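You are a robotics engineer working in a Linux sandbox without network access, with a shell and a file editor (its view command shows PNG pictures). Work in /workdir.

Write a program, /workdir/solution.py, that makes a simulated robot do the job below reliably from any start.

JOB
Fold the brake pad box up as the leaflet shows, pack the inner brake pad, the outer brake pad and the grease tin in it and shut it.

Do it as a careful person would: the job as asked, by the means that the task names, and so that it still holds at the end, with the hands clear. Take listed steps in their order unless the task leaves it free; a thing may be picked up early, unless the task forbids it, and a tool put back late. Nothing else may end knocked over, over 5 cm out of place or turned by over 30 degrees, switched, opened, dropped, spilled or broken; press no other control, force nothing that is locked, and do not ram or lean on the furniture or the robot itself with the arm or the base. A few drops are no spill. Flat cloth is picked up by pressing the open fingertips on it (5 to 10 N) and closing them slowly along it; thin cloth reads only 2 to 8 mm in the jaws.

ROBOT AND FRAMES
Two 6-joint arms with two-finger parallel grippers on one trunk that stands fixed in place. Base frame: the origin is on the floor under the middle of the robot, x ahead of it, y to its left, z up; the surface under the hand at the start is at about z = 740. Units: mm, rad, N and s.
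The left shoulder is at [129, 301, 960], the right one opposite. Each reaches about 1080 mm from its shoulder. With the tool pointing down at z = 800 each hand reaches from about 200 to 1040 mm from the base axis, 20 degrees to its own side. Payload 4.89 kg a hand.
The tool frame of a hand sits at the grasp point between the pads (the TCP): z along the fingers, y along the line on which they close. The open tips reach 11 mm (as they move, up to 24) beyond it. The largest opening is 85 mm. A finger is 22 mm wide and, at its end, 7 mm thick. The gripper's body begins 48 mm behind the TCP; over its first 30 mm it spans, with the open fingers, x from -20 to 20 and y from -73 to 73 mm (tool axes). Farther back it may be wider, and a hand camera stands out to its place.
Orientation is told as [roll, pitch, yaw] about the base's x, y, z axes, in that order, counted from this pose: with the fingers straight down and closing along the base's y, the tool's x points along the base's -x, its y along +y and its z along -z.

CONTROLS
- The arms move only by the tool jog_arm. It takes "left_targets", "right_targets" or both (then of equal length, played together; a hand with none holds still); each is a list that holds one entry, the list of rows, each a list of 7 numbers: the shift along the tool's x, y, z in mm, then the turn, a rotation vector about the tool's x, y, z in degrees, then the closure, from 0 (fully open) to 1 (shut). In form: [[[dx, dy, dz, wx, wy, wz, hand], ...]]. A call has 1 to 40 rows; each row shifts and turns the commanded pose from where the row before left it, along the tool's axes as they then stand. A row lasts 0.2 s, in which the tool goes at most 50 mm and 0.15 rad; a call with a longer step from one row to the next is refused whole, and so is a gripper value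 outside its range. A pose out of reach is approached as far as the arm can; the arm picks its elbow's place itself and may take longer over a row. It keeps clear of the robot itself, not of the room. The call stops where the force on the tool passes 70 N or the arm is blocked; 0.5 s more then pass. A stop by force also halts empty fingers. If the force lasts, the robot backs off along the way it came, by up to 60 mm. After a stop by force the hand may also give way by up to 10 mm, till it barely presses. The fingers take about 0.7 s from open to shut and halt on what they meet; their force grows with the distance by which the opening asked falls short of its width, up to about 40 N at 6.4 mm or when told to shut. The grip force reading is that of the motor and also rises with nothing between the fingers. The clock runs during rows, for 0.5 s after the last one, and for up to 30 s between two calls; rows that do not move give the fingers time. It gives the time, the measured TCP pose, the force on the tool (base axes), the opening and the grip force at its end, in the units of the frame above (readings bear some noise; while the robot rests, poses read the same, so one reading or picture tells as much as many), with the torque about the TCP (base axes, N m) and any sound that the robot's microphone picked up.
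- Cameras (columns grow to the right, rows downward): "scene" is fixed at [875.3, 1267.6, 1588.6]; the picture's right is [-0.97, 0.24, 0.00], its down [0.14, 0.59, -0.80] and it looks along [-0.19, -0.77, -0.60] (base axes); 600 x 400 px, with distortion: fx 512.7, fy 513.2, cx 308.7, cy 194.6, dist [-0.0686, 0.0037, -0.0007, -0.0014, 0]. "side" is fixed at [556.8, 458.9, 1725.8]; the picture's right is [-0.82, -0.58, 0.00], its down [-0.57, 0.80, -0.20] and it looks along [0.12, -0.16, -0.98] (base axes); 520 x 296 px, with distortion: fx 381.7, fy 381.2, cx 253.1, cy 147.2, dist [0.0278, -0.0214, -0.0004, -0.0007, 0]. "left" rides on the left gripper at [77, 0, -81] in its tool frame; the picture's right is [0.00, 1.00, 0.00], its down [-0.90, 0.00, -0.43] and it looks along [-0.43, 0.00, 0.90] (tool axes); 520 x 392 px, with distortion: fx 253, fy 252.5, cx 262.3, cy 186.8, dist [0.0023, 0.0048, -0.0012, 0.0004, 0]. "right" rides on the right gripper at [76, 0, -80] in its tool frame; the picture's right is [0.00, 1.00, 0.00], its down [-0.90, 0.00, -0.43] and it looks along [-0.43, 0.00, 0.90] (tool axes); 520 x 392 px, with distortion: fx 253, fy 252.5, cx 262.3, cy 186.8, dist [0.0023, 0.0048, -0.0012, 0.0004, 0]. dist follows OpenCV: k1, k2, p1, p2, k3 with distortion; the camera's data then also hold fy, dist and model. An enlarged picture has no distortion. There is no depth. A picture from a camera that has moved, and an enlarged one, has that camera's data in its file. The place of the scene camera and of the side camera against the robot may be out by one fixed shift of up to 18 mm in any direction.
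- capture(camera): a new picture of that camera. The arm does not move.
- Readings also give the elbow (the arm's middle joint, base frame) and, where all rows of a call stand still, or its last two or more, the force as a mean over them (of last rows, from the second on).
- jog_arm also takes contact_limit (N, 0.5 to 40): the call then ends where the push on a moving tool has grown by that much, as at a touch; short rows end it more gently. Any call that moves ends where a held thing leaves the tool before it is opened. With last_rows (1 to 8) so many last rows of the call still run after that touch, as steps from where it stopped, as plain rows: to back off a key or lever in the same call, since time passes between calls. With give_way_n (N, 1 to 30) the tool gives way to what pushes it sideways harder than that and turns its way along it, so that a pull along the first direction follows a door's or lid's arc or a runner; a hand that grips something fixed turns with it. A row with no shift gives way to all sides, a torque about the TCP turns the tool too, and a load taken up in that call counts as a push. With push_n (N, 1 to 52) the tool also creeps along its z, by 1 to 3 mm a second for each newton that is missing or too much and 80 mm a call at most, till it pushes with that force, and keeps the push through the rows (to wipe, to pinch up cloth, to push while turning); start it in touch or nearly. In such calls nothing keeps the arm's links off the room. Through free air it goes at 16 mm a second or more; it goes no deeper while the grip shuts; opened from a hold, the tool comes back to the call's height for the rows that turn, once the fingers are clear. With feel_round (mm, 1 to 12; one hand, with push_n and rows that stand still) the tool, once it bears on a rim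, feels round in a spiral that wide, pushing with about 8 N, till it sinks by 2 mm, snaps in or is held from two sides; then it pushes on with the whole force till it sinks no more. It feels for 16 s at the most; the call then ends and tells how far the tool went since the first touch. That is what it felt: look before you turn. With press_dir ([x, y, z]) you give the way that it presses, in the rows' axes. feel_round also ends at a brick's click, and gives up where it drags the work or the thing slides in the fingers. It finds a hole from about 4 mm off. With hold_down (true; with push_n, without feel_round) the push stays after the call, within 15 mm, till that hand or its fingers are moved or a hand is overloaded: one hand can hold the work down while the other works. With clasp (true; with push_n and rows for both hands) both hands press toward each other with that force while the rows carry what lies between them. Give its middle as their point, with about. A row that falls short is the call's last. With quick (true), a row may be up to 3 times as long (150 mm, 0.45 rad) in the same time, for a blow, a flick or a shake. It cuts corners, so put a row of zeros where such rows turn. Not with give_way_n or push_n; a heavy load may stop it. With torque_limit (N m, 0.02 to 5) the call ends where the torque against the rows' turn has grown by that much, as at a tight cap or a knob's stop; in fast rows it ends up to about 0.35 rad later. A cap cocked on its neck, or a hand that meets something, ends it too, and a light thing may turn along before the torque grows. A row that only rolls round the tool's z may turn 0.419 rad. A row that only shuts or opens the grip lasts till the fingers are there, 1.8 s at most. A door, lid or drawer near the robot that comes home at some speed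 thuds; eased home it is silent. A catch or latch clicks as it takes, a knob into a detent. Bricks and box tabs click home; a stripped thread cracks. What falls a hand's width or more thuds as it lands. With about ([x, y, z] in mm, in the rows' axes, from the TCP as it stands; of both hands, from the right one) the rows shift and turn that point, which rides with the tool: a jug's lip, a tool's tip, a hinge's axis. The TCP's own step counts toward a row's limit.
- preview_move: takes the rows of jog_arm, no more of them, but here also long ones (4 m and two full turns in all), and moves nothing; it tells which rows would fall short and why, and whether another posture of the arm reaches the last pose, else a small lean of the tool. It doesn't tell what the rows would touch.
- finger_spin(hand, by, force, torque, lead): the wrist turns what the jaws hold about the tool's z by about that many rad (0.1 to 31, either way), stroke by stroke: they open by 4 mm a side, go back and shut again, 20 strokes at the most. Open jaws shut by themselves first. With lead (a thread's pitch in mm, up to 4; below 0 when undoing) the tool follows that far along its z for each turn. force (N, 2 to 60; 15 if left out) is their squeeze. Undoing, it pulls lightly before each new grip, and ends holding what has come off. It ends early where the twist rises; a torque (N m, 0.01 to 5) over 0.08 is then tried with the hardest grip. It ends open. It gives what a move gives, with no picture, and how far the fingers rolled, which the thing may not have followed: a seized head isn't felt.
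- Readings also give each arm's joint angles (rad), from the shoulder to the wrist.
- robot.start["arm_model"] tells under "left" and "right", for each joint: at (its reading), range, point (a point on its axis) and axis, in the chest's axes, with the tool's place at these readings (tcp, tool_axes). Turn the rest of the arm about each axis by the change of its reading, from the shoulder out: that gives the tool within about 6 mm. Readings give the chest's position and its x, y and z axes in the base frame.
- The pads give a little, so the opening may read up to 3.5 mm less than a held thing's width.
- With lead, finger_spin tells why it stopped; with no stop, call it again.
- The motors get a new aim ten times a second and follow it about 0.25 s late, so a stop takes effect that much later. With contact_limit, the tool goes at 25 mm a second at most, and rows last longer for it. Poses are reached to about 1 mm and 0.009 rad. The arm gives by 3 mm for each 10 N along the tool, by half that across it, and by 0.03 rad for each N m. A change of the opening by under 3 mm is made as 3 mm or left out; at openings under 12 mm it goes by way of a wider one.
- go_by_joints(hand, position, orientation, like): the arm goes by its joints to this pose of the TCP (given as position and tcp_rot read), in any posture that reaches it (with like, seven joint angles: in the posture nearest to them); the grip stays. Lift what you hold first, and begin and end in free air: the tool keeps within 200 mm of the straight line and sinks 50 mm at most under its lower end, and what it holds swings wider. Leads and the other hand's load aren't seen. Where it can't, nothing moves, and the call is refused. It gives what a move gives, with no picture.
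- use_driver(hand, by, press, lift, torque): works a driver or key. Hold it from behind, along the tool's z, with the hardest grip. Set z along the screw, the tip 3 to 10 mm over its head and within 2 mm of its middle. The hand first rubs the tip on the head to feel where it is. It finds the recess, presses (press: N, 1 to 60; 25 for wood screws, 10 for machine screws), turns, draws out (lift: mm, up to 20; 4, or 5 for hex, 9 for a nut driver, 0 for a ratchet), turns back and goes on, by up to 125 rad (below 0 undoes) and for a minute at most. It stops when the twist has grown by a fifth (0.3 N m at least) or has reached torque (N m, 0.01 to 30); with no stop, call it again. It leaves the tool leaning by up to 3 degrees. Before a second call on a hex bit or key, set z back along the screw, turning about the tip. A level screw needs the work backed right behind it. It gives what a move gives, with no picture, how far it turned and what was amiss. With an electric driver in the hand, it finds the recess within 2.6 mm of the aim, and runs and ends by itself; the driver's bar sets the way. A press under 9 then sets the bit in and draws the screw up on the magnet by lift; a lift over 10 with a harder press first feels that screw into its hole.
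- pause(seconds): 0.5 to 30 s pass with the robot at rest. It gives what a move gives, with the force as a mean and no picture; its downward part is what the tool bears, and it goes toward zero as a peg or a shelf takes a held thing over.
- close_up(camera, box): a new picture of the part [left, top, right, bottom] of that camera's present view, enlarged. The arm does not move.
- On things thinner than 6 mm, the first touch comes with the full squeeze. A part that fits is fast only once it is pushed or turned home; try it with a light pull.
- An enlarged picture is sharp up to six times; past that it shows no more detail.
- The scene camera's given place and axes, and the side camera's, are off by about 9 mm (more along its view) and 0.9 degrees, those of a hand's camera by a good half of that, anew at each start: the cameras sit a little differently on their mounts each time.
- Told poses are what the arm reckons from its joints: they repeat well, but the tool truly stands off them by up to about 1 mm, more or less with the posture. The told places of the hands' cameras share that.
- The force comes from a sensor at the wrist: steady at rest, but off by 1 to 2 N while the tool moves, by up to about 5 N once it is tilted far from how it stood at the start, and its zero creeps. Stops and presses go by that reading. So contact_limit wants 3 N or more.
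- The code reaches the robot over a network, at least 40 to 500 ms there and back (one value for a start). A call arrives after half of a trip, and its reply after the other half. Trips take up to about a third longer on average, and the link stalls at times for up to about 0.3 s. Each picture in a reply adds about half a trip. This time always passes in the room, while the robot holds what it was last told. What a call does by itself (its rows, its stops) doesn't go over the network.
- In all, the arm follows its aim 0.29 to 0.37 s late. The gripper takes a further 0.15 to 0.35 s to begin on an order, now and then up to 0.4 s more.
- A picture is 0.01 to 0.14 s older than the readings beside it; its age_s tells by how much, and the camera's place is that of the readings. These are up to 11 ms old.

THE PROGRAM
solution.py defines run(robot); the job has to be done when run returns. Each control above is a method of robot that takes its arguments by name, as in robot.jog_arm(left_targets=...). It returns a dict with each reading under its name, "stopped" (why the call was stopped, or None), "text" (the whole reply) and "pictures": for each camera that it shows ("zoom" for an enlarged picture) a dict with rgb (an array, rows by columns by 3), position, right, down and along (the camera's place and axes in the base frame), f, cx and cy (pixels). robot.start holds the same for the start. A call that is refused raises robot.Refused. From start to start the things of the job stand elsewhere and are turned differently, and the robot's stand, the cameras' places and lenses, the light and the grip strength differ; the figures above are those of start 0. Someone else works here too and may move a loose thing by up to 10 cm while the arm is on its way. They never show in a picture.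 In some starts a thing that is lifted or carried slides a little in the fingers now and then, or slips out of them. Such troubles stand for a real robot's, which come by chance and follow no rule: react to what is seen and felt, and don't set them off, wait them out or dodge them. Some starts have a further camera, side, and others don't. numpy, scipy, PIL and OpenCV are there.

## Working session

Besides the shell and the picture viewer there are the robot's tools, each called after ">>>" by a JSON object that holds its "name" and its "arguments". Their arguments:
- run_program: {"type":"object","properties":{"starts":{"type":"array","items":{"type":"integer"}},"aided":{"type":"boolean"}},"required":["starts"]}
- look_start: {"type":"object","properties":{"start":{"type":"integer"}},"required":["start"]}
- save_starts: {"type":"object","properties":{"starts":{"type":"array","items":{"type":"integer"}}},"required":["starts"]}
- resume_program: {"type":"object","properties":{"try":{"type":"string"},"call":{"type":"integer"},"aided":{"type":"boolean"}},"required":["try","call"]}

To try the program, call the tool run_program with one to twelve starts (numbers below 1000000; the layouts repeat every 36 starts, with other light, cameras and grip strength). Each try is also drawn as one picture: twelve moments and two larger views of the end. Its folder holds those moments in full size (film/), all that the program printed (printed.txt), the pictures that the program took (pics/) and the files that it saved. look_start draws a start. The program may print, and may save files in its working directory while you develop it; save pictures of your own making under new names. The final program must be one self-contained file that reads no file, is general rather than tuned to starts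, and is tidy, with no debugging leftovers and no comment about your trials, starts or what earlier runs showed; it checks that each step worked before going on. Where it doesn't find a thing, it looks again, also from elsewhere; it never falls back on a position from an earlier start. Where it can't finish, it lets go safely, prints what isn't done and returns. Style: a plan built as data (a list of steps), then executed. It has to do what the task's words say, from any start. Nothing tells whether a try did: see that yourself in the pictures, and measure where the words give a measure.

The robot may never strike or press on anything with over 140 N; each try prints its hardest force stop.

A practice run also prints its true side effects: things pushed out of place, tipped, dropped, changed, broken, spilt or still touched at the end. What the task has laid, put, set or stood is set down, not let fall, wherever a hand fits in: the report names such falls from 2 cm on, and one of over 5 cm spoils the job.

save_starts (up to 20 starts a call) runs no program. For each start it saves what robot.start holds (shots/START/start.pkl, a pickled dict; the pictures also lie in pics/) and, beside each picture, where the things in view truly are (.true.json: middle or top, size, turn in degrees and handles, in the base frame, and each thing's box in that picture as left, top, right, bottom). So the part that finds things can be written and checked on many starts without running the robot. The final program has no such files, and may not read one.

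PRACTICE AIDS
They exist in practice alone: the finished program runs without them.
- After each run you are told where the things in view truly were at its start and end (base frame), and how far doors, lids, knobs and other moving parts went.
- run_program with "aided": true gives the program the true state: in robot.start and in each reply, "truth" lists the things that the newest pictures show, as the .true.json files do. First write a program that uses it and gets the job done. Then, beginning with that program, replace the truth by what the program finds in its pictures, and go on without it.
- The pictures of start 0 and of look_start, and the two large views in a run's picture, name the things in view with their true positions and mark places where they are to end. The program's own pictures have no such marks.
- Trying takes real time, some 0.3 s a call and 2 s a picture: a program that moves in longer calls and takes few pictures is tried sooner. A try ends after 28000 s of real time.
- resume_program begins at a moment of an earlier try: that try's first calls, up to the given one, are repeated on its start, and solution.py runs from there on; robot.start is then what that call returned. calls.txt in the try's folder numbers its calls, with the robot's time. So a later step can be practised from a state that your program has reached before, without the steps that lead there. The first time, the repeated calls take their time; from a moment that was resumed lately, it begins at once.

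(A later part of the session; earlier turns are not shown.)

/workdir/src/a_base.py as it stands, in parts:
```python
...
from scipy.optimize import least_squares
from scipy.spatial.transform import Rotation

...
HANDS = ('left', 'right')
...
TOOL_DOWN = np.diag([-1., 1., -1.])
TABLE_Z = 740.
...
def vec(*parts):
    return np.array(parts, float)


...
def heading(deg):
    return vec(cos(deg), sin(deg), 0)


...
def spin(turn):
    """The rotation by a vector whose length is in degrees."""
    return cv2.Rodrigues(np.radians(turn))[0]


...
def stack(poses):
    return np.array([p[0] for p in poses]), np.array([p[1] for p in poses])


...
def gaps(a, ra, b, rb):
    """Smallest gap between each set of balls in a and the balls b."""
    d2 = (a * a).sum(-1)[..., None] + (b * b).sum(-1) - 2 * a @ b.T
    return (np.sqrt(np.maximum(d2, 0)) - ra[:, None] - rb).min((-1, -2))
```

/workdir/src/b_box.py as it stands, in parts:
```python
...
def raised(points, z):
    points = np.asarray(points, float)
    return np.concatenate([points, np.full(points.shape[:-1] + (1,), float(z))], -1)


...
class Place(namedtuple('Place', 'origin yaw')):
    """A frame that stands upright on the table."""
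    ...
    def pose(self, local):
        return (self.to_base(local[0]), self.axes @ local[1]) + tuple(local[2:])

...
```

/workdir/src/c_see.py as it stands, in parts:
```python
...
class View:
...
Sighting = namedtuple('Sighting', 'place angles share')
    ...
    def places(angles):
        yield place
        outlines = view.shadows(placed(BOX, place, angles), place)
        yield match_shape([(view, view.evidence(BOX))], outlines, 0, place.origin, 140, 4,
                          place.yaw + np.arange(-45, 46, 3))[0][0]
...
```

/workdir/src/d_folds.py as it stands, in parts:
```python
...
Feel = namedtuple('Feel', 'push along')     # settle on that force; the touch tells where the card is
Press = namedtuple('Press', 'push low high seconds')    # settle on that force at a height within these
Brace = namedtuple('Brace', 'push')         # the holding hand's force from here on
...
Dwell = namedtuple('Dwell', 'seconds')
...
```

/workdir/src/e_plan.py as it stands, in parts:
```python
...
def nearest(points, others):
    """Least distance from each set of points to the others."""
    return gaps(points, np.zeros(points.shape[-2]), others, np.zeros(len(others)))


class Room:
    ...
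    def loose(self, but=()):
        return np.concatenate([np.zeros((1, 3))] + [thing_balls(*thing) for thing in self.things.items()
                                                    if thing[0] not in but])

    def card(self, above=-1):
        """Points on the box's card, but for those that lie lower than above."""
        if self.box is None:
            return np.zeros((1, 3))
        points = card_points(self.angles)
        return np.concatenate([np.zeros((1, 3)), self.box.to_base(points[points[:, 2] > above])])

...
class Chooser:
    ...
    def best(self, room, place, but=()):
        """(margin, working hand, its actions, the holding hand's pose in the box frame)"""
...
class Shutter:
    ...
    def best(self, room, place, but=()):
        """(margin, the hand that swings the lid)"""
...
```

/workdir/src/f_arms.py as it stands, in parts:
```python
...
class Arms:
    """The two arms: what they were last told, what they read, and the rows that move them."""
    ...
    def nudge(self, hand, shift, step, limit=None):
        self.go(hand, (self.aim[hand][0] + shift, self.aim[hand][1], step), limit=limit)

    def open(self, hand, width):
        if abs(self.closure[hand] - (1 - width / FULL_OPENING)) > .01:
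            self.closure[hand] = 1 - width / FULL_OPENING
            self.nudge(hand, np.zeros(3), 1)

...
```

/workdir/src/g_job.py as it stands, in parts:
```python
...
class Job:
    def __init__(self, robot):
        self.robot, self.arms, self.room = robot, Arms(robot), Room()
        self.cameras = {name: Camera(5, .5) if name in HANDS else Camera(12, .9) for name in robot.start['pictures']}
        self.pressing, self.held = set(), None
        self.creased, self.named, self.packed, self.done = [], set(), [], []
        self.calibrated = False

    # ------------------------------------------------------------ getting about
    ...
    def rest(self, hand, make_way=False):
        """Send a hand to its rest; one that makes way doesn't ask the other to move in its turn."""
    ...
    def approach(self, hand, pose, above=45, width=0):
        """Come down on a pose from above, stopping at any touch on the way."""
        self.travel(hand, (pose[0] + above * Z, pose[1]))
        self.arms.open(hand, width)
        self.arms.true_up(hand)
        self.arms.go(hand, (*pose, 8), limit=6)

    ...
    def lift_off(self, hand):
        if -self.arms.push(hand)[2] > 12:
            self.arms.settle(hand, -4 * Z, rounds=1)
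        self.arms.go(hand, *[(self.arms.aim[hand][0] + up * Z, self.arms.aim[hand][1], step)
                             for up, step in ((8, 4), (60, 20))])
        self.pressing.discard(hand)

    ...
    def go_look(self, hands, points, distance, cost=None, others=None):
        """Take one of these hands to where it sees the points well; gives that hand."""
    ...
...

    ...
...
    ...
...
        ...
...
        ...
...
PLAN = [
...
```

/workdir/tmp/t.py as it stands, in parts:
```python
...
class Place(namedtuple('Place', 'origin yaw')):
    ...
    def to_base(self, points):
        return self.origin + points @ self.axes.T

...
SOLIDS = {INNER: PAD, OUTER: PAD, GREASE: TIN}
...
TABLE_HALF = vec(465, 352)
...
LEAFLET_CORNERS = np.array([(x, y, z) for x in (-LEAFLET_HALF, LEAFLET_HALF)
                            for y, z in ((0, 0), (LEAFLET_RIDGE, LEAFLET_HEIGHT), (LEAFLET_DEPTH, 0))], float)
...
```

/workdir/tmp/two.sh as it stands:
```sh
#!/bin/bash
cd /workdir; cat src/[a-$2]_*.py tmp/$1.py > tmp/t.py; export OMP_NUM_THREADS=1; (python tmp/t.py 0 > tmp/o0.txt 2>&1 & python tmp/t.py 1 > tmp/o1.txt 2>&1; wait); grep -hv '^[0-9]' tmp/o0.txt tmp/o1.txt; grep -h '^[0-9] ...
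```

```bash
        middle, ways = points.mean(0), []
        for hand in hands:
            def price(eyes, Rs):
                return angle_to(Rs, self.arms.pose(hand)[1]) / 20 + (cost(eyes, Rs) if cost else slant(eyes - middle, Z) / 2)
            idle = len(hands) > 1 and self.is_idle(OTHER[hand])
            other = Posture(OTHER[hand], *stack([REST[OTHER[hand]]])) if idle else self.arms.posture(OTHER[hand])
            balls = other.balls if others is None else np.concatenate([other.balls, others])
            ways.append((*viewpoint(self.room, hand, points, balls, distance, price), hand))
        _, pose, hand = max(ways, key=lambda way: way[0])
        if pose is None:
            raise Trouble('no hand can get a view')
        if len(hands) > 1 and self.is_idle(OTHER[hand]):
            self.rest(OTHER[hand])
        self.travel(hand, pose)
        return hand

    def box_points(self):
        return self.room.card()[1::7]

    def see_box(self, view, guesses=()):
        """Update the box's place and creases from a view; gives how far it has moved."""
        room = self.room
        found = sight_box(view, room.box, [*guesses, room.angles], self.creased)
        if found.share < .6:
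            raise Trouble("the box isn't seen where it should be")
        moved = np.linalg.norm(found.place.to_base(RIMS['floor']) - room.box.to_base(RIMS['floor']), axis=-1).max()
        room.box, room.angles = found.place, found.angles
        return moved

    def look_at_box(self, hands=HANDS, guesses=()):
        """Find the box with a hand's camera, from other sides and from farther off if need be."""
        eyes_before = []
        for distance in (340, 400, 480):
            def cost(eyes, Rs):
                return slant(eyes - self.room.box.origin, Z) / 2 + sum(
                    np.maximum(200 - np.linalg.norm(eyes - eye, axis=1), 0) / 5 for eye in eyes_before)
            view = self.capture(self.go_look(hands, self.box_points(), distance, cost))
            try:
                return self.see_box(view, guesses)
            except Trouble:
                eyes_before.append(view.position)
        raise Trouble("the box isn't found")

    def survey(self):
        """Find the blank, the table, the leaflet and the three things."""
        for poses in [{}] + OVERVIEWS:
            for hand, pose in poses.items():
                self.travel(hand, pose)
            if self.take_in({name: self.capture(name) for name in self.cameras}):
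                return
        raise Trouble("the blank, the table, the leaflet and the parts aren't all seen")

    def take_in(self, views):
        room, near = self.room, [views[hand] for hand in HANDS]
        fixed = [view for name, view in views.items() if name not in HANDS]
        rough, score = max((find_blank([view]) for view in views.values()), key=lambda match: match[1])
        box = max((sight_box(view, rough, [FLAT], ()) for view in near), key=lambda sighting: sighting.share)
        if score < .6 or box.share < .6:
            return False
        for view in fixed:
            view.camera.error = np.zeros(6)
            apparent = sight_box(view, box.place, [FLAT], ()).place
            view.camera.error[:3] = (box.place.origin - apparent.origin) @ view.told_axes
            fit_outline([view] + near, box.place, FLAT, cameras=[view.camera])
        table, table_score = find_table([views['scene']] + near, box.place)
        leaflet, leaflet_score = find_leaflet(views['scene'], table)
        if table_score < .3 or leaflet_score < .1:
            return False
        room.box, room.table, room.leaflet = box.place, table, leaflet
        for solid, names in ((PAD, (INNER, OUTER)), (TIN, (GREASE,))):
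            places = []
            for view in [views['scene']] + list(views.values()):
                for place in self.spot(view, solid, table.origin, 500):
                    if all(np.linalg.norm(place.origin - known.origin) > 42 for known in places):
                        places.append(place)
            room.things.update(zip(names, places))
        return len(room.things) == len(SOLIDS)

    def spot(self, view, solid, middle, half):
        """Places on the table or in the box at which the view shows such a thing, but for packed ones."""
        room = self.room
        ignored = [room.leaflet.to_base(LEAFLET_CORNERS)]
        berths = [room.box.to_base(BERTHS[name][0]) for name in self.packed]
        return [place for place in spot_things(view, solid, middle * (1, 1, 0) + TABLE_Z * Z, half, ignored)
                if room.from_table_edge(place.origin) > 10
                and all(np.linalg.norm(place.origin - berth) > 25 for berth in berths)]

    def look_at_thing(self, name):
        """Find a thing exactly, near where it was or else wherever a camera shows one."""
        room, solid = self.room, SOLIDS[name]

        def leads():
            yield room.things[name].origin, 220
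            if solid is PAD and name not in self.named:
                yield room.things[name].origin, 220
            yield room.things[name].origin, 380
            for camera in self.cameras.keys() - set(HANDS):
                for hand in HANDS:
                    self.rest(hand)
                for place in self.spot(self.capture(camera), solid, room.table.origin, 500):
                    yield place.origin, 260
            for x in (0, -280, 280):
                yield room.table.to_base(x * X), 450
        for middle, distance in leads():
            around = middle + raised([distance * .3 * heading(t)[:2] for t in range(0, 360, 45)], 0)
            hand = self.go_look(HANDS, around, distance)
            view = self.capture(hand)
            places = self.spot(view, solid, middle, int(.8 * distance))
            for place in sorted(places, key=lambda place: np.linalg.norm(place.origin - middle)):
                in_box = (abs(room.box.to_local(place.origin)[:2]) < (91, 74)).all()
                place, score = sight_thing(view, solid, Place(place.origin + in_box * CARD * Z, place.yaw))
                if score > .55 and (solid is TIN or self.name_pad(hand, view, place) == name):
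                    room.things[name] = place
                    return
        raise Trouble(f"the {name} isn't found")

    def name_pad(self, hand, view, place):
        """Read a pad's label in a close-up and note its place under that name."""
        uv = view.project(np.concatenate(placed(PAD, place)))
        box = np.clip([*(uv.min(0) - 6), *(uv.max(0) + 6)], 0, np.tile(view.seen.shape[::-1], 2))
        zoom = self.robot.close_up(camera=hand, box=[int(k) for k in box])['pictures']['zoom']
        name, lead = read_label(View(zoom, self.cameras[hand], [], view), place)
        things, other = self.room.things, OUTER if name == INNER else INNER
        if lead < .04 or name in self.packed:
            return None
        if other in things and not self.named and (np.linalg.norm(things[other].origin - place.origin)
                                                   < np.linalg.norm(things[name].origin - place.origin)):
            things[other] = things[name]
        things[name], self.named = place, {INNER, OUTER}
        return name

    def calibrate(self):
        """Learn how the hands' cameras sit, from views of the flat blank from several sides."""
        room, views = self.room, []
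        for hand in HANDS:
            self.rest(OTHER[hand])
            before = []

            def cost(eyes, Rs):
                return slant(eyes - room.box.origin, Z) / 4 - np.min([
                    np.minimum(angle_to(Rs, R), 150) / 4 + np.minimum(np.linalg.norm(eyes - eye, axis=1), 250) / 12
                    for eye, R in before] or [0], axis=0)
            for _ in range(3):
                views.append(self.capture(self.go_look([hand], self.box_points(), 340, cost)))
                before.append((views[-1].position, self.arms.pose(hand)[1]))
        self.see_box(views[-1])
        cameras = [self.cameras[hand] for hand in HANDS]
        found = fit_outline(views, room.box, FLAT, cameras=cameras, reaches=(18, 12, 5, 3))
        if found.share < .85:
            for camera in cameras:
                camera.error = np.zeros(6)
            raise Trouble("the views of the blank don't agree")
        room.box = found.place

    # ------------------------------------------------------------ making room

    def choosers(self):
        """The ways to do each of the steps that are still to come."""
        angles, choosers = dict(self.room.angles), [Shutter()]
        for step in PLAN:
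            if step.fold and step.name not in self.done:
                choosers.append(Chooser(step.fold, angles))
                angles.update(step.leaves)
        return choosers

    def make_room(self):
        """Slide the box to where both hands reach all that is left to do, and clear the table around it."""
        room, choosers = self.room, self.choosers()
        goal = work_place(room, choosers)
        for _ in range(8):
            slid, turned = way_of_box(room.box, goal)
            shift, turn = np.linalg.norm(goal.origin - room.box.origin), abs(wrap(goal.yaw - room.box.yaw))
            card = card_points(room.angles)
            card = card[card[:, 2] < 25][::2]
            swept = np.concatenate([place.to_base(card) for place in slid + turned])
            fingers = goal.to_base(footing(choosers))

            def halo(points, radius):
                return np.concatenate([points + radius * heading(t) for t in range(0, 360, 60)])
            in_way = [name for name, thing in room.things.items()
                      if nearest(thing_balls(name, thing), fingers) < 43
                      or nearest(thing_balls(name, thing), swept) < (30 if shift > 10 or turn > 4 else 20)]
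            if in_way:
                self.clear_away(in_way, np.concatenate([halo(swept[::2], 20), halo(fingers, 34)]))
            elif shift > 10 or turn > 4:
                turning = shift <= 10
                places = turned if turning else slid
                height = CARD + THING_HEIGHT * (GREASE in self.packed)
                self.slide(box_presses(room, places, turning, height), places, 12)
                room.box = places[-1]
                self.look_at_box()
            else:
                return
        raise Trouble("the box doesn't get to its place")

    def clear_away(self, names, keep_off):
        """Slide one of these things off the points: the one that has the shortest way."""
        ways = []
        for name in names:
            try:
                places = thing_slide(self.room, name, keep_off, lambda place: True)[1]
                ways.append((np.linalg.norm(places[-1].origin - places[0].origin), name))
            except Trouble:
                continue
        name = min(ways)[1] if ways else names[0]
        was = self.room.things[name].origin
        self.look_at_thing(name)
        if np.linalg.norm(self.room.things[name].origin - was) < 30:
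            self.slide_thing(name, keep_off, lambda place: True)

    def slide_thing(self, name, keep_off, good):
        contacts, places = thing_slide(self.room, name, keep_off, good)
        self.slide(contacts, places, 9 if SOLIDS[name] is PAD else 6)
        self.room.things[name] = places[-1]
        self.look_at_thing(name)

    # ------------------------------------------------------------ folding

    def perform(self, hand, actions):
        """Carry out a fold's actions while the other hand holds the box."""
        arms, box, shift = self.arms, self.room.box, np.zeros(3)
        self.approach(hand, box.pose(actions[0][:2]))
        self.pressing.add(hand)
        give = arms.posture(hand).compliance()

        def path(moves):
            return [(box.to_base(tip) + shift + give @ box.axes @ push, box.axes @ R, step) for tip, R, step, push in moves]
        for kind, group in itertools.groupby(actions[1:], type):
            action, *more = group
            if kind is Move:
                arms.go(hand, *path([action] + more))
            elif kind is Sweep:
                arms.go(hand, *path(action.moves), limit=12)
            elif kind is Dwell:
                arms.wait(action.seconds)
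            elif kind is Brace:
                arms.settle(OTHER[hand], box.axes @ action.push)
            elif kind is Feel:
                shift = shift + arms.settle(hand, box.axes @ action.push, box.axes @ action.along)
                if np.linalg.norm(shift) > 9:
                    raise Trouble("the finger doesn't meet the card where it should")
            elif kind is Press:
                arms.settle(hand, box.axes @ action.push, Z)
                arms.wait(action.seconds)
                if not action.low < box.to_local(arms.pose(hand)[0])[2] < action.high:
                    raise Trouble("the fold doesn't go home")
        self.pressing.discard(hand)

    def choose(self, chooser):
        """The best way to do a step here; the box is moved first if there is no good one."""
        room = self.room
        if min(chooser.best(room, room.box)[0], on_table(room, room.box, [chooser])) < 4:
            self.make_room()
        way = chooser.best(room, room.box)
        if way[0] < 0:
            raise Trouble('the hands have no room for this step')
        return way[1:]

    def crease(self, step):
        room = self.room
        hand, actions, hold = self.choose(Chooser(step.fold, room.angles))
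        holder = OTHER[hand]
        self.press_on(holder, room.box.pose(hold), 15)
        if self.look_at_box([hand]) > 12:
            raise Trouble('the box has been moved')
        self.creased += [name for name in step.leaves if name not in self.creased]
        self.perform(hand, actions)
        before, room.angles = room.angles, {**room.angles, **step.leaves}
        self.go_look([hand], self.box_points(), 340)
        self.lift_off(holder)
        self.rest(holder, make_way=True)
        self.look_at_box([hand], [room.angles, before])

    # ------------------------------------------------------------ packing and shutting

    def pick_up(self, name):
        room, arms = self.room, self.arms
        self.look_at_thing(name)
        for _ in range(3):
            if packing(room, name, room.things[name])[0] < 4:
                self.slide_thing(name, np.zeros((1, 3)), lambda place: packing(room, name, place)[0] > 18)
        margin, hand, grasp, doorstep, berth = packing(room, name, room.things[name])
        if margin < 0:
            raise Trouble(f'the {name} is out of reach')
        self.rest(OTHER[hand])
        self.approach(hand, grasp, width=GRASP_OPENING)
        arms.open(hand, 0)
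        if not 40 < arms.opening(hand) < 50:
            arms.open(hand, GRASP_OPENING)
            raise Trouble(f"the {name} isn't in the jaws")
        self.held = hand, name, doorstep, berth
        arms.nudge(hand, (CARRY_HEIGHT + 30 * (grasp[0][2] > TABLE_Z)) * Z, 8)

    def pack(self, name):
        room, arms = self.room, self.arms
        if not self.held:
            self.pick_up(name)
        hand, _, doorstep, berth = self.held
        self.travel(hand, room.box.pose(doorstep), name)
        over = (berth[0] + (CROSS_HEIGHT - CARD) * Z, berth[1])
        crossing = Posture(hand, *room.box.pose(stack([over, berth]))).balls
        watcher = self.go_look([OTHER[hand]], self.box_points(), 340, others=crossing)
        if self.see_box(self.capture(watcher)) > 15:
            raise Trouble('the box has been moved')
        arms.true_up(hand)
        tip, R = arms.pose(hand)
        inside, score = sight_thing(self.capture(hand), SOLIDS[name], Place(tip + Z, bearing(R[:, 0])))
        if not 40 < arms.opening(hand) < 50:
            raise Trouble(f'the {name} has left the jaws')
        off = (inside.origin - tip) @ R[:, 0] * R[:, 0] * (score > .5)
        (high, R), low = room.box.pose(over), room.box.to_base(berth[0])
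        arms.go(hand, (tip + (high - tip)[2] * Z, R, 12), (high - off, R, 25))
        arms.true_up(hand)
        arms.go(hand, (low - off + 5 * Z, R, 8), limit=5)
        arms.go(hand, (low - off - 2 * Z, R, 3))
        arms.open(hand, arms.opening(hand) + 7)
        self.held, room.things[name] = None, Place(low, bearing(R[:, 0]))
        arms.nudge(hand, 70 * Z, 12)
        self.rest(hand, make_way=True)
        view = self.capture(watcher)
        place, score = sight_thing(view, SOLIDS[name], room.things[name])
        if score < .4:
            raise Trouble(f"the {name} isn't seen in its place in the box")
        del room.things[name]
        self.packed.append(name)

    def shut(self):
        room, arms = self.room, self.arms
        self.look_at_box()
        swinger, = self.choose(Shutter())
        tucker = OTHER[swinger]
        self.rest(swinger)
        self.approach(tucker, room.box.pose(FLAP_WAIT[:2]))
        self.pressing.add(tucker)
        self.approach(swinger, room.box.pose(LID_WAIT[:2]), above=20)
        self.pressing.add(swinger)
        if self.see_box(self.capture(tucker)) > 10:
            raise Trouble('the box has been moved')

        def path(moves):
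            return [room.box.pose(move[:3]) for move in moves]
        near = lid_finger(min(room.angles['back wall'], 48) - 8, 20, 30, 25)._replace(step=10)
        arms.go(swinger, *path([near] + LID_SWING))
        arms.go(tucker, *path([flap_finger(-92, 66)]))
        arms.play({swinger: [move[:2] for move in path(LID_TUCK)], tucker: [move[:2] for move in path(FLAP_TUCK)]})
        arms.go(tucker, *path([flap_finger(-130, 70)]))
        arms.go(swinger, *path(LID_PRESS))
        arms.wait(6)
        self.lift_off(swinger)
        self.pressing.clear()
        before, room.angles = room.angles, {**room.angles, **SHUT}
        self.look_at_box(guesses=[room.angles, before])

    # ------------------------------------------------------------ trouble

    def back_off(self):
        """Take the load off both hands and draw them up out of the work."""
        arms = self.arms
        for hand in sorted(HANDS, key=lambda hand: np.linalg.norm(arms.push(hand))):
            tip, R = arms.pose(hand)
            if self.held and self.held[0] == hand and not 40 < arms.opening(hand) < 50:
                self.room.things[self.held[1]] = Place(tip * (1, 1, 0) + TABLE_Z * Z, bearing(R[:, 0]))
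                self.held = None
            if tip[2] < TABLE_Z + 80 and not (self.held and self.held[0] == hand and tip[2] > TABLE_Z + 25 and False):
                arms.go(hand, (tip, R, 4), (tip + (TABLE_Z + 85 - tip[2]) * Z, R, 12))
        self.pressing.clear()

    def recover(self):
        self.back_off()
        if self.room.table is not None and not self.held:
            self.look_at_box()

    def leave(self):
        """Set down what is held and take both hands away."""
        self.back_off()
        if self.held:
            hand, name, doorstep, _ = self.held
            self.travel(hand, self.room.box.pose(doorstep), name)
            self.arms.nudge(hand, -(CARRY_HEIGHT + 1) * Z, 5)
            self.arms.open(hand, GRASP_OPENING)
            self.held = None
            self.arms.nudge(hand, 70 * Z, 12)
        for hand in HANDS:
            self.rest(hand)


# ---------------------------------------------------------------- the plan

Step = namedtuple('Step', 'name do wanted fold leaves', defaults=({}, None, {}))
SHUT = {'back wall': 88, 'lid': 92, 'flap': 85}


def folding(name, fold_, leaves, wanted):
    """A step that makes a fold, the angles that it should leave, and the ranges that count as done."""
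    step = Step(name, lambda job: job.crease(step), wanted, fold_, leaves)
    return step


def side_step(s):
    side = SIDE_NAME[s]
    return folding(f'fold up the {side}side', side_fold(s),
                   {side + 'side': 95, side + 'front ear': -44, side + 'back ear': -44}, {side + 'side': (84, 112)})


def ear_step(s):
    side = SIDE_NAME[s]
    return folding(f'fold in the {side}ears', ear_fold(s), {side + 'side': 92, side + 'front ear': 87, side + 'back ear': 87},
                   {side + 'side': (82, 105), side + 'front ear': (65, 125), side + 'back ear': (65, 125)})


def wing_step(s):
    wing = SIDE_NAME[s] + 'wing'
    return folding(f"fold the lid's {wing}", wing_fold(s), {wing: 95}, {wing: (84, 115)})


def pack_step(name):
    return Step(f'pack the {name}', lambda job: job.pack(name))


PLAN = [
    Step('find the blank and the parts', Job.survey),
    Step('slide the blank within reach', Job.make_room),
    Step("learn how the hands' cameras sit", Job.calibrate),
    side_step(-1), side_step(1), ear_step(-1), ear_step(1),
    folding('fold up the front wall and roll it over the ears', front_fold(),
            {'front wall': 90, 'wall top': 90, 'inner wall': 90}, {'front wall': (82, 100), 'wall top': (60, 125)}),
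    wing_step(-1), wing_step(1),
    folding("fold the lid's flap", flap_fold(), {'flap': 57}, {'flap': (35, 85)}),
    folding('crease the lid', lid_lift(), {'lid': 24}, {'lid': (13, 45)}),
    folding('raise the back wall', back_fold(), {'back wall': 33, 'lid': 25}, {'back wall': (20, 70)}),
    pack_step(INNER), pack_step(OUTER), pack_step(GREASE),
    Step('shut the lid and tuck in its flap', Job.shut, {'back wall': (80, 100), 'lid': (83, 105)}),
]
ATTEMPTS = 5


def carry_out(job, step):
    """Try a step till it is seen to have worked; gives what went wrong last, or None."""
    for _ in range(ATTEMPTS):
        try:
            step.do(job)
            amiss = [name for name, (low, high) in step.wanted.items() if not low <= job.room.angles[name] <= high]
            if not amiss:
                return None
            reason = ', '.join(f'the {name} stands at {job.room.angles[name]:.0f} degrees' for name in amiss)
        except (Trouble, job.robot.Refused) as trouble:
            reason = str(trouble)
            with contextlib.suppress(Trouble, job.robot.Refused):
                job.recover()
        print(f'{step.name}: {reason}')
    return reason


def run(robot):
    job = Job(robot)
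    for step in PLAN:
        if carry_out(job, step):
            print('Not done:', '; '.join(left.name for left in PLAN if left.name not in job.done))
            break
        job.done.append(step.name)
    else:
        print('The box is folded, packed and shut.')
    with contextlib.suppress(Trouble, robot.Refused):
        job.leave()
EOF
sed -i 's/^import itertools/import contextlib\nimport itertools/' src/a_base.py
python - <<'EOF'
c=open('/workdir/src/c_see.py').read()
c=c.replace('''    def __init__(self, picture, camera, arms):
        self.picture, self.camera = picture, camera
        self.told_axes = np.column_stack([picture['right'], picture['down'], picture['along']])
''','''    def __init__(self, picture, camera, arms, whole=None):
        """whole is the view that this one is a close-up of."""
        self.picture, self.camera = picture, camera
        self.told_axes = np.column_stack([picture['right'], picture['down'], picture['along']])
''')
open('/workdir/src/c_see.py','w').write(c)
import pickle; p=pickle.load(open('/workdir/runs/048_start23/v2.pkl','rb')); print({k:(v if k!='rgb' else v.shape) for k,v in p.items()})
p=pickle.load(open('/workdir/shots/23/start.pkl','rb'))['pictures']['scene']; print({k:(v if k!='rgb' else v.shape) for k,v in p.items()})
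EOF
ls runs/048_start23/pics | head -5
```

```text
{'position': array([1252.6,  192.7, 1486.4]), 'right': array([-0.5839,  0.8119,  0.    ]), 'down': array([ 0.5603,  0.4029, -0.7237]), 'along': array([-0.5875, -0.4225, -0.6901]), 'f': 1831.8, 'cx': 96.8, 'cy': 124.2, 'age_s': 0.124, 'rgb': (396, 600, 3)}
{'position': array([1252.6,  192.7, 1486.4]), 'right': array([-0.5839,  0.8119,  0.    ]), 'down': array([ 0.5603,  0.4029, -0.7237]), 'along': array([-0.5875, -0.4225, -0.6901]), 'f': 512.7, 'cx': 308.7, 'cy': 194.6, 'fy': 513.2, 'dist': array([-0.0686,  0.0037, -0.0007, -0.0014,  0.    ]), 'model': 'radial', 'age_s': 0.1, 'rgb': (400, 600, 3)}
395_side.json
395_side.png
396_scene.json
396_scene.png
401_side.json
```

```bash
cd /workdir; python - <<'EOF'
c=open('src/c_see.py').read()
c=c.replace('''arms, whole=None):
        """whole is the view that this one is a close-up of."""
''','''arms):
''')
open('src/c_see.py','w').write(c)
g=open('src/g_job.py').read()
g=g.replace("self.cameras[hand], [], view)","self.cameras[hand], [])")
g=g.replace(" and not (self.held and self.held[0] == hand and tip[2] > TABLE_Z + 25 and False)","")
g=g.replace("        self.calibrated = False\n","")
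open('src/g_job.py','w').write(g)
EOF
cat > tmp/dry.py <<'EOF'
import pickle,sys,time,traceback
sys.path.insert(0,'tmp'); from lay import L
np.set_printoptions(suppress=True,precision=0)
S={**pickle.load(open('tmp/scene0.pkl','rb')),**pickle.load(open('tmp/scene1.pkl','rb'))}
class Fake:
    class Refused(Exception): pass
    def __init__(s,st):
        s.start=st; s.r=dict(st,stopped=None); s.t=0; s.calls=0
        s.p={h:(np.array(st[h+'_position']),Rotation.from_euler('xyz',st[h+'_tcp_rot']).as_matrix()@TOOL_DOWN) for h in HANDS}
    def jog_arm(s,contact_limit=None,**kw):
        s.calls+=1; s.t+=.8
        for k,rows in kw.items():
            h=k[:-8]; p,R=s.p[h]; assert len(rows[0])<=40
            for r in rows[0]:
                r=np.array(r); assert np.linalg.norm(r[:3])<=50 and np.linalg.norm(r[3:6])<8.59,r
                p,R=p+R@r[:3],R@spin(r[3:6]); s.t+=max(.2,np.linalg.norm(r[:3])/25*bool(contact_limit))/len(kw)
            s.p[h]=p,R; s.r[h+'_position']=list(p); s.r[h+'_tcp_rot']=Rotation.from_matrix(R@TOOL_DOWN).as_euler('xyz')
            s.r[h+'_grip_width']=max(45,85.2*(1-r[6]))
        return s.r
    def pause(s,seconds): s.t+=seconds; return s.r
class V:
    def __init__(s,p): s.position=p
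class Dry(Job):
    def capture(s,h): s.pics+=1; t,R=s.arms.pose(h); return V(t+R@CAMERA_AT)
    def see_box(s,v,g=()): return 0
    def survey(s):
        b,tb,_,lf=S[s.n]; s.room.box,s.room.table,s.room.leaflet=Place(*b),Place(*tb),Place(*lf)
        for n in SOLIDS: s.room.things[n]=Place(vec(*L[s.n][n]['centre'][:2],740),L[s.n][n]['yaw'])
    def look_at_thing(s,name):
        m=s.room.things[name].origin; s.pics+=2; s.go_look(HANDS,m+raised([66*heading(t)[:2] for t in range(0,360,45)],0),220)
    def press_on(s,hand,pose,force):
        s.approach(hand,(pose[0]+6*Z,pose[1]),above=50); s.pressing.add(hand); s.arms.nudge(hand,-6*Z,4)
    def slide(s,c,places,f):
        s.log.append(f"{'box' if f==12 else 'pad' if f==9 else 'tin'}{''.join(h[0] for h in c)}:{np.linalg.norm(places[-1].origin-places[0].origin):.0f}/{places[-1].yaw-places[0].yaw:.0f}"); Job.slide(s,c,places,f)
Arms.settle=lambda *a,**k: np.zeros(3)
Press=lambda *a: Dwell(a[3])
fit_outline=lambda views,place,angles,**k: Sighting(place,angles,1)
sight_thing=lambda v,s,p:(p,1)
for n in ([int(a) for a in sys.argv[2:]] or range(int(sys.argv[1]),36,2)):
    r=Fake(pickle.load(open(f'shots/{n}/start.pkl','rb'))); j=Dry(r); j.n=n; j.log=[]; j.pics=0; t0=time.time()
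    for step in PLAN:
        try: step.do(j)
        except Trouble as e:
            j.log.append(f'FAIL {step.name}: {e} @{[f.name for f in traceback.extract_tb(e.__traceback__)][1:]}'); break
        j.done.append(step.name)
        if step is PLAN[1]: j.log.append(f"at {j.room.box.origin[:2]} {j.room.box.yaw:.0f} m{min(c.best(j.room,j.room.box)[0] for c in j.choosers()):.0f}")
    print(n,*j.log,f'| {r.t:.0f}s {r.calls}c {j.pics}p cpu {time.time()-t0:.0f}',flush=True)
EOF
sed -i 's/^Press = namedtuple/Press = namedtuple/' src/d_folds.py; timeout 550 tmp/two.sh dry g
```

```text
Traceback (most recent call last):
  File "/workdir/tmp/t.py", line 1822, in <module>
    try: step.do(j)
         ~~~~~~~^^^
  File "/workdir/tmp/t.py", line 1365, in survey
    if self.take_in({name: self.capture(name) for name in self.cameras}):
                           ~~~~~~~~~~~~^^^^^^
  File "/workdir/tmp/t.py", line 1804, in capture
    def capture(s,h): s.pics+=1; t,R=s.arms.pose(h); return V(t+R@CAMERA_AT)
                                     ~~~~~~~~~~~^^^
  File "/workdir/tmp/t.py", line 1150, in pose
    R = Rotation.from_euler('xyz', self.reading[hand + '_tcp_rot']).as_matrix() @ TOOL_DOWN
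                                   ~~~~~~~~~~~~^^^^^^^^^^^^^^^^^^^
KeyError: 'scene_tcp_rot'
Traceback (most recent call last):
  File "/workdir/tmp/t.py", line 1822, in <module>
    try: step.do(j)
         ~~~~~~~^^^
  File "/workdir/tmp/t.py", line 1365, in survey
    if self.take_in({name: self.capture(name) for name in self.cameras}):
                           ~~~~~~~~~~~~^^^^^^
  File "/workdir/tmp/t.py", line 1804, in capture
    def capture(s,h): s.pics+=1; t,R=s.arms.pose(h); return V(t+R@CAMERA_AT)
                                     ~~~~~~~~~~~^^^
  File "/workdir/tmp/t.py", line 1150, in pose
    R = Rotation.from_euler('xyz', self.reading[hand + '_tcp_rot']).as_matrix() @ TOOL_DOWN
                                   ~~~~~~~~~~~~^^^^^^^^^^^^^^^^^^^
KeyError: 'scene_tcp_rot'
```

```bash
cd /workdir; wc -l src/*; sed -i "s/try: step.do(j)/try: j.survey() if step is PLAN[0] else step.do(j)/" tmp/dry.py; timeout 550 tmp/two.sh dry g
```

```text
  150 src/a_base.py
  115 src/b_box.py
  296 src/c_see.py
  176 src/d_folds.py
  387 src/e_plan.py
   91 src/f_arms.py
  565 src/g_job.py
 1780 total
0 tinl:106/0 boxl:141/0 at [563. 210.] 125 m25 | 847s 269c 49p cpu 15
1 boxl:269/0 at [535. 235.] 128 m25 | 839s 264c 45p cpu 14
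2 padl:87/0 tinl:121/0 boxl:376/0 at [562.  36.] 106 m25 padl:105/0 | 894s 286c 55p cpu 24
3 boxl:63/0 at [656.  54.] 339 m25 padl:95/0 padl:54/0 | 886s 276c 49p cpu 16
4 boxl:72/0 at [534. 181.] 353 m25 | 841s 261c 45p cpu 14
5 boxl:80/0 at [ 591. -111.] 95 m25 padr:121/0 tinr:30/0 | 882s 274c 49p cpu 16
6 boxl:160/0 at [497. -95.] 279 m25 padr:47/0 | 865s 266c 47p cpu 17
7 padl:30/0 boxl:170/0 at [606. 165.] 132 m25 padl:109/0 padl:21/0 | 882s 284c 53p cpu 20
8 boxl:128/0 at [503. 245.] 138 m25 FAIL fold the lid's left wing: the left arm has no free way @['<lambda>', 'crease', 'rest', 'travel'] | 442s 123c 18p cpu 11
9 boxl:40/0 boxlr:0/-15 at [702. -19.] 72 m25 padr:75/0 | 881s 282c 48p cpu 19
10 padr:34/0 tinl:45/0 boxl:179/0 at [ 565. -135.] 92 m25 padr:30/0 | 910s 287c 55p cpu 19
11 tinl:138/0 boxl:272/0 boxlr:0/30 at [517. 261.] 130 m25 | 882s 285c 50p cpu 22
12 boxl:247/0 at [506. -26.] 266 m23 padr:75/0 | 893s 271c 47p cpu 20
13 boxl:181/0 at [ 660. -100.] 54 m25 | 827s 260c 45p cpu 17
14 padl:95/0 boxl:161/0 at [663. 117.] 114 m25 padl:90/0 | 882s 278c 51p cpu 20
15 boxl:144/0 at [552. 191.] 145 m25 padl:45/0 | 847s 267c 47p cpu 18
16 tinl:117/0 FAIL slide the blank within reach: there is no way to slide the outer brake pad @['make_room', 'clear_away', 'slide_thing', 'thing_slide'] | 37s 13c 6p cpu 9
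17 boxl:241/0 at [539. 195.] 144 m25 padl:47/0 | 834s 268c 47p cpu 18
18 boxl:184/0 at [549. 189.] 142 m25 | 811s 260c 45p cpu 15
19 boxl:170/0 at [561. 165.] 150 m25 padl:60/0 | 844s 268c 47p cpu 17
20 tinl:75/0 FAIL slide the blank within reach: there is no way to slide the outer brake pad @['make_room', 'clear_away', 'slide_thing', 'thing_slide'] | 38s 13c 6p cpu 9
21 tinl:30/0 padl:423/0 boxl:326/0 at [536. 181.] 340 m25 padl:45/0 | 964s 298c 55p cpu 22
22 padr:21/0 boxl:108/0 at [ 642. -109.] 107 m25 | 890s 269c 49p cpu 16
23 boxl:63/0 at [ 558. -141.] 91 m25 padr:225/0 | 857s 267c 47p cpu 18
24 padl:45/0 tinl:109/0 boxl:286/0 at [582.  54.] 108 m25 padl:75/0 | 877s 285c 55p cpu 22
26 tinl:75/0 FAIL slide the blank within reach: there is no way to slide the outer brake pad @['make_room', 'clear_away', 'slide_thing', 'thing_slide'] | 25s 11c 6p cpu 12
28 boxl:82/0 at [676. -51.] 106 m25 | 853s 259c 45p cpu 14
30 tinl:30/0 padl:42/0 boxl:333/0 at [517. 132.] 119 m25 | 869s 278c 53p cpu 21
32 tinl:168/0 FAIL slide the blank within reach: there is no way to slide the outer brake pad @['make_room', 'clear_away', 'slide_thing', 'thing_slide'] | 28s 12c 6p cpu 11
34 tinl:76/0 boxl:233/0 at [597. 122.] 162 m25 | 857s 269c 49p cpu 15tmp/two.sh: line 2:  4716 Killed                     python tmp/t.py 1 > tmp/o1.txt 2>&1
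```

```bash
cd /workdir; python - <<'EOF'
e=open('src/e_plan.py').read()
e=e.replace("    return gaps(points, np.zeros(points.shape[-2]), others, np.zeros(len(others)))","    return cKDTree(others).query(points)[0].min(-1)")
open('src/e_plan.py','w').write(e)
a=open('src/a_base.py').read()
a=a.replace("from scipy.spatial.transform","from scipy.spatial import cKDTree\nfrom scipy.spatial.transform")
open('src/a_base.py','w').write(a)
g=open('src/g_job.py').read()
g=g.replace('''        self.go_look([hand], self.box_points(), 340)
        self.lift_off(holder)
        self.rest(holder, make_way=True)
        self.look_at_box([hand], [room.angles, before])
''','''        self.rest(hand)
        self.lift_off(holder)
        self.look_at_box([holder], [room.angles, before])
''')
open('src/g_job.py','w').write(g)
d=open('tmp/dry.py').read()
d=d.replace("for n in ([int","""ims=[]; ts=thing_slide
def thing_slide(room,name,keep_off,good):
    global KO; KO=keep_off; return ts(room,name,keep_off,good)
def draw(j):
    r=j.room; im=np.full((450,450,3),255,'u1'); px=lambda P:np.stack([(P[...,0]-150)/2.6,450-(P[...,1]+500)/2.6],-1).round().astype('i4')
    for p in px(KO): cv2.circle(im,tuple(map(int,p)),1,(200,220,255))
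    cv2.polylines(im,[px(r.table.to_base(raised(TABLE_HALF*np.array([(-1,-1),(1,-1),(1,1),(-1,1)]),0))),px(r.leaflet.to_base(LEAFLET_CORNERS[[0,2,5,3]]))],True,(255,0,0))
    for p in px(r.card()): cv2.circle(im,tuple(map(int,p)),1,(0,100,200))
    for p in px(r.loose()): cv2.circle(im,tuple(map(int,p)),9,0)
    cv2.putText(im,str(j.n),(5,20),0,.6,0); ims.append(im); cv2.imwrite('tmp/a.png',np.hstack(ims))
for n in ([int""").replace("][1:]}'); break","][1:]}'); 'slide' in str(e) and draw(j); break")
open('tmp/dry.py','w').write(d)
EOF
cat src/[a-g]_*.py tmp/dry.py > tmp/t.py; python tmp/t.py 0 16 20 26 32
```

```text
16 tinl:117/0 FAIL slide the blank within reach: there is no way to slide the outer brake pad @['make_room', 'clear_away', 'slide_thing', 'thing_slide', 'thing_slide'] | 37s 13c 6p cpu 5
20 tinl:75/0 FAIL slide the blank within reach: there is no way to slide the outer brake pad @['make_room', 'clear_away', 'slide_thing', 'thing_slide', 'thing_slide'] | 38s 13c 6p cpu 5
26 tinl:75/0 FAIL slide the blank within reach: there is no way to slide the outer brake pad @['make_room', 'clear_away', 'slide_thing', 'thing_slide', 'thing_slide'] | 25s 11c 6p cpu 8
32 tinl:168/0 FAIL slide the blank within reach: there is no way to slide the outer brake pad @['make_room', 'clear_away', 'slide_thing', 'thing_slide', 'thing_slide'] | 28s 12c 6p cpu 6
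```

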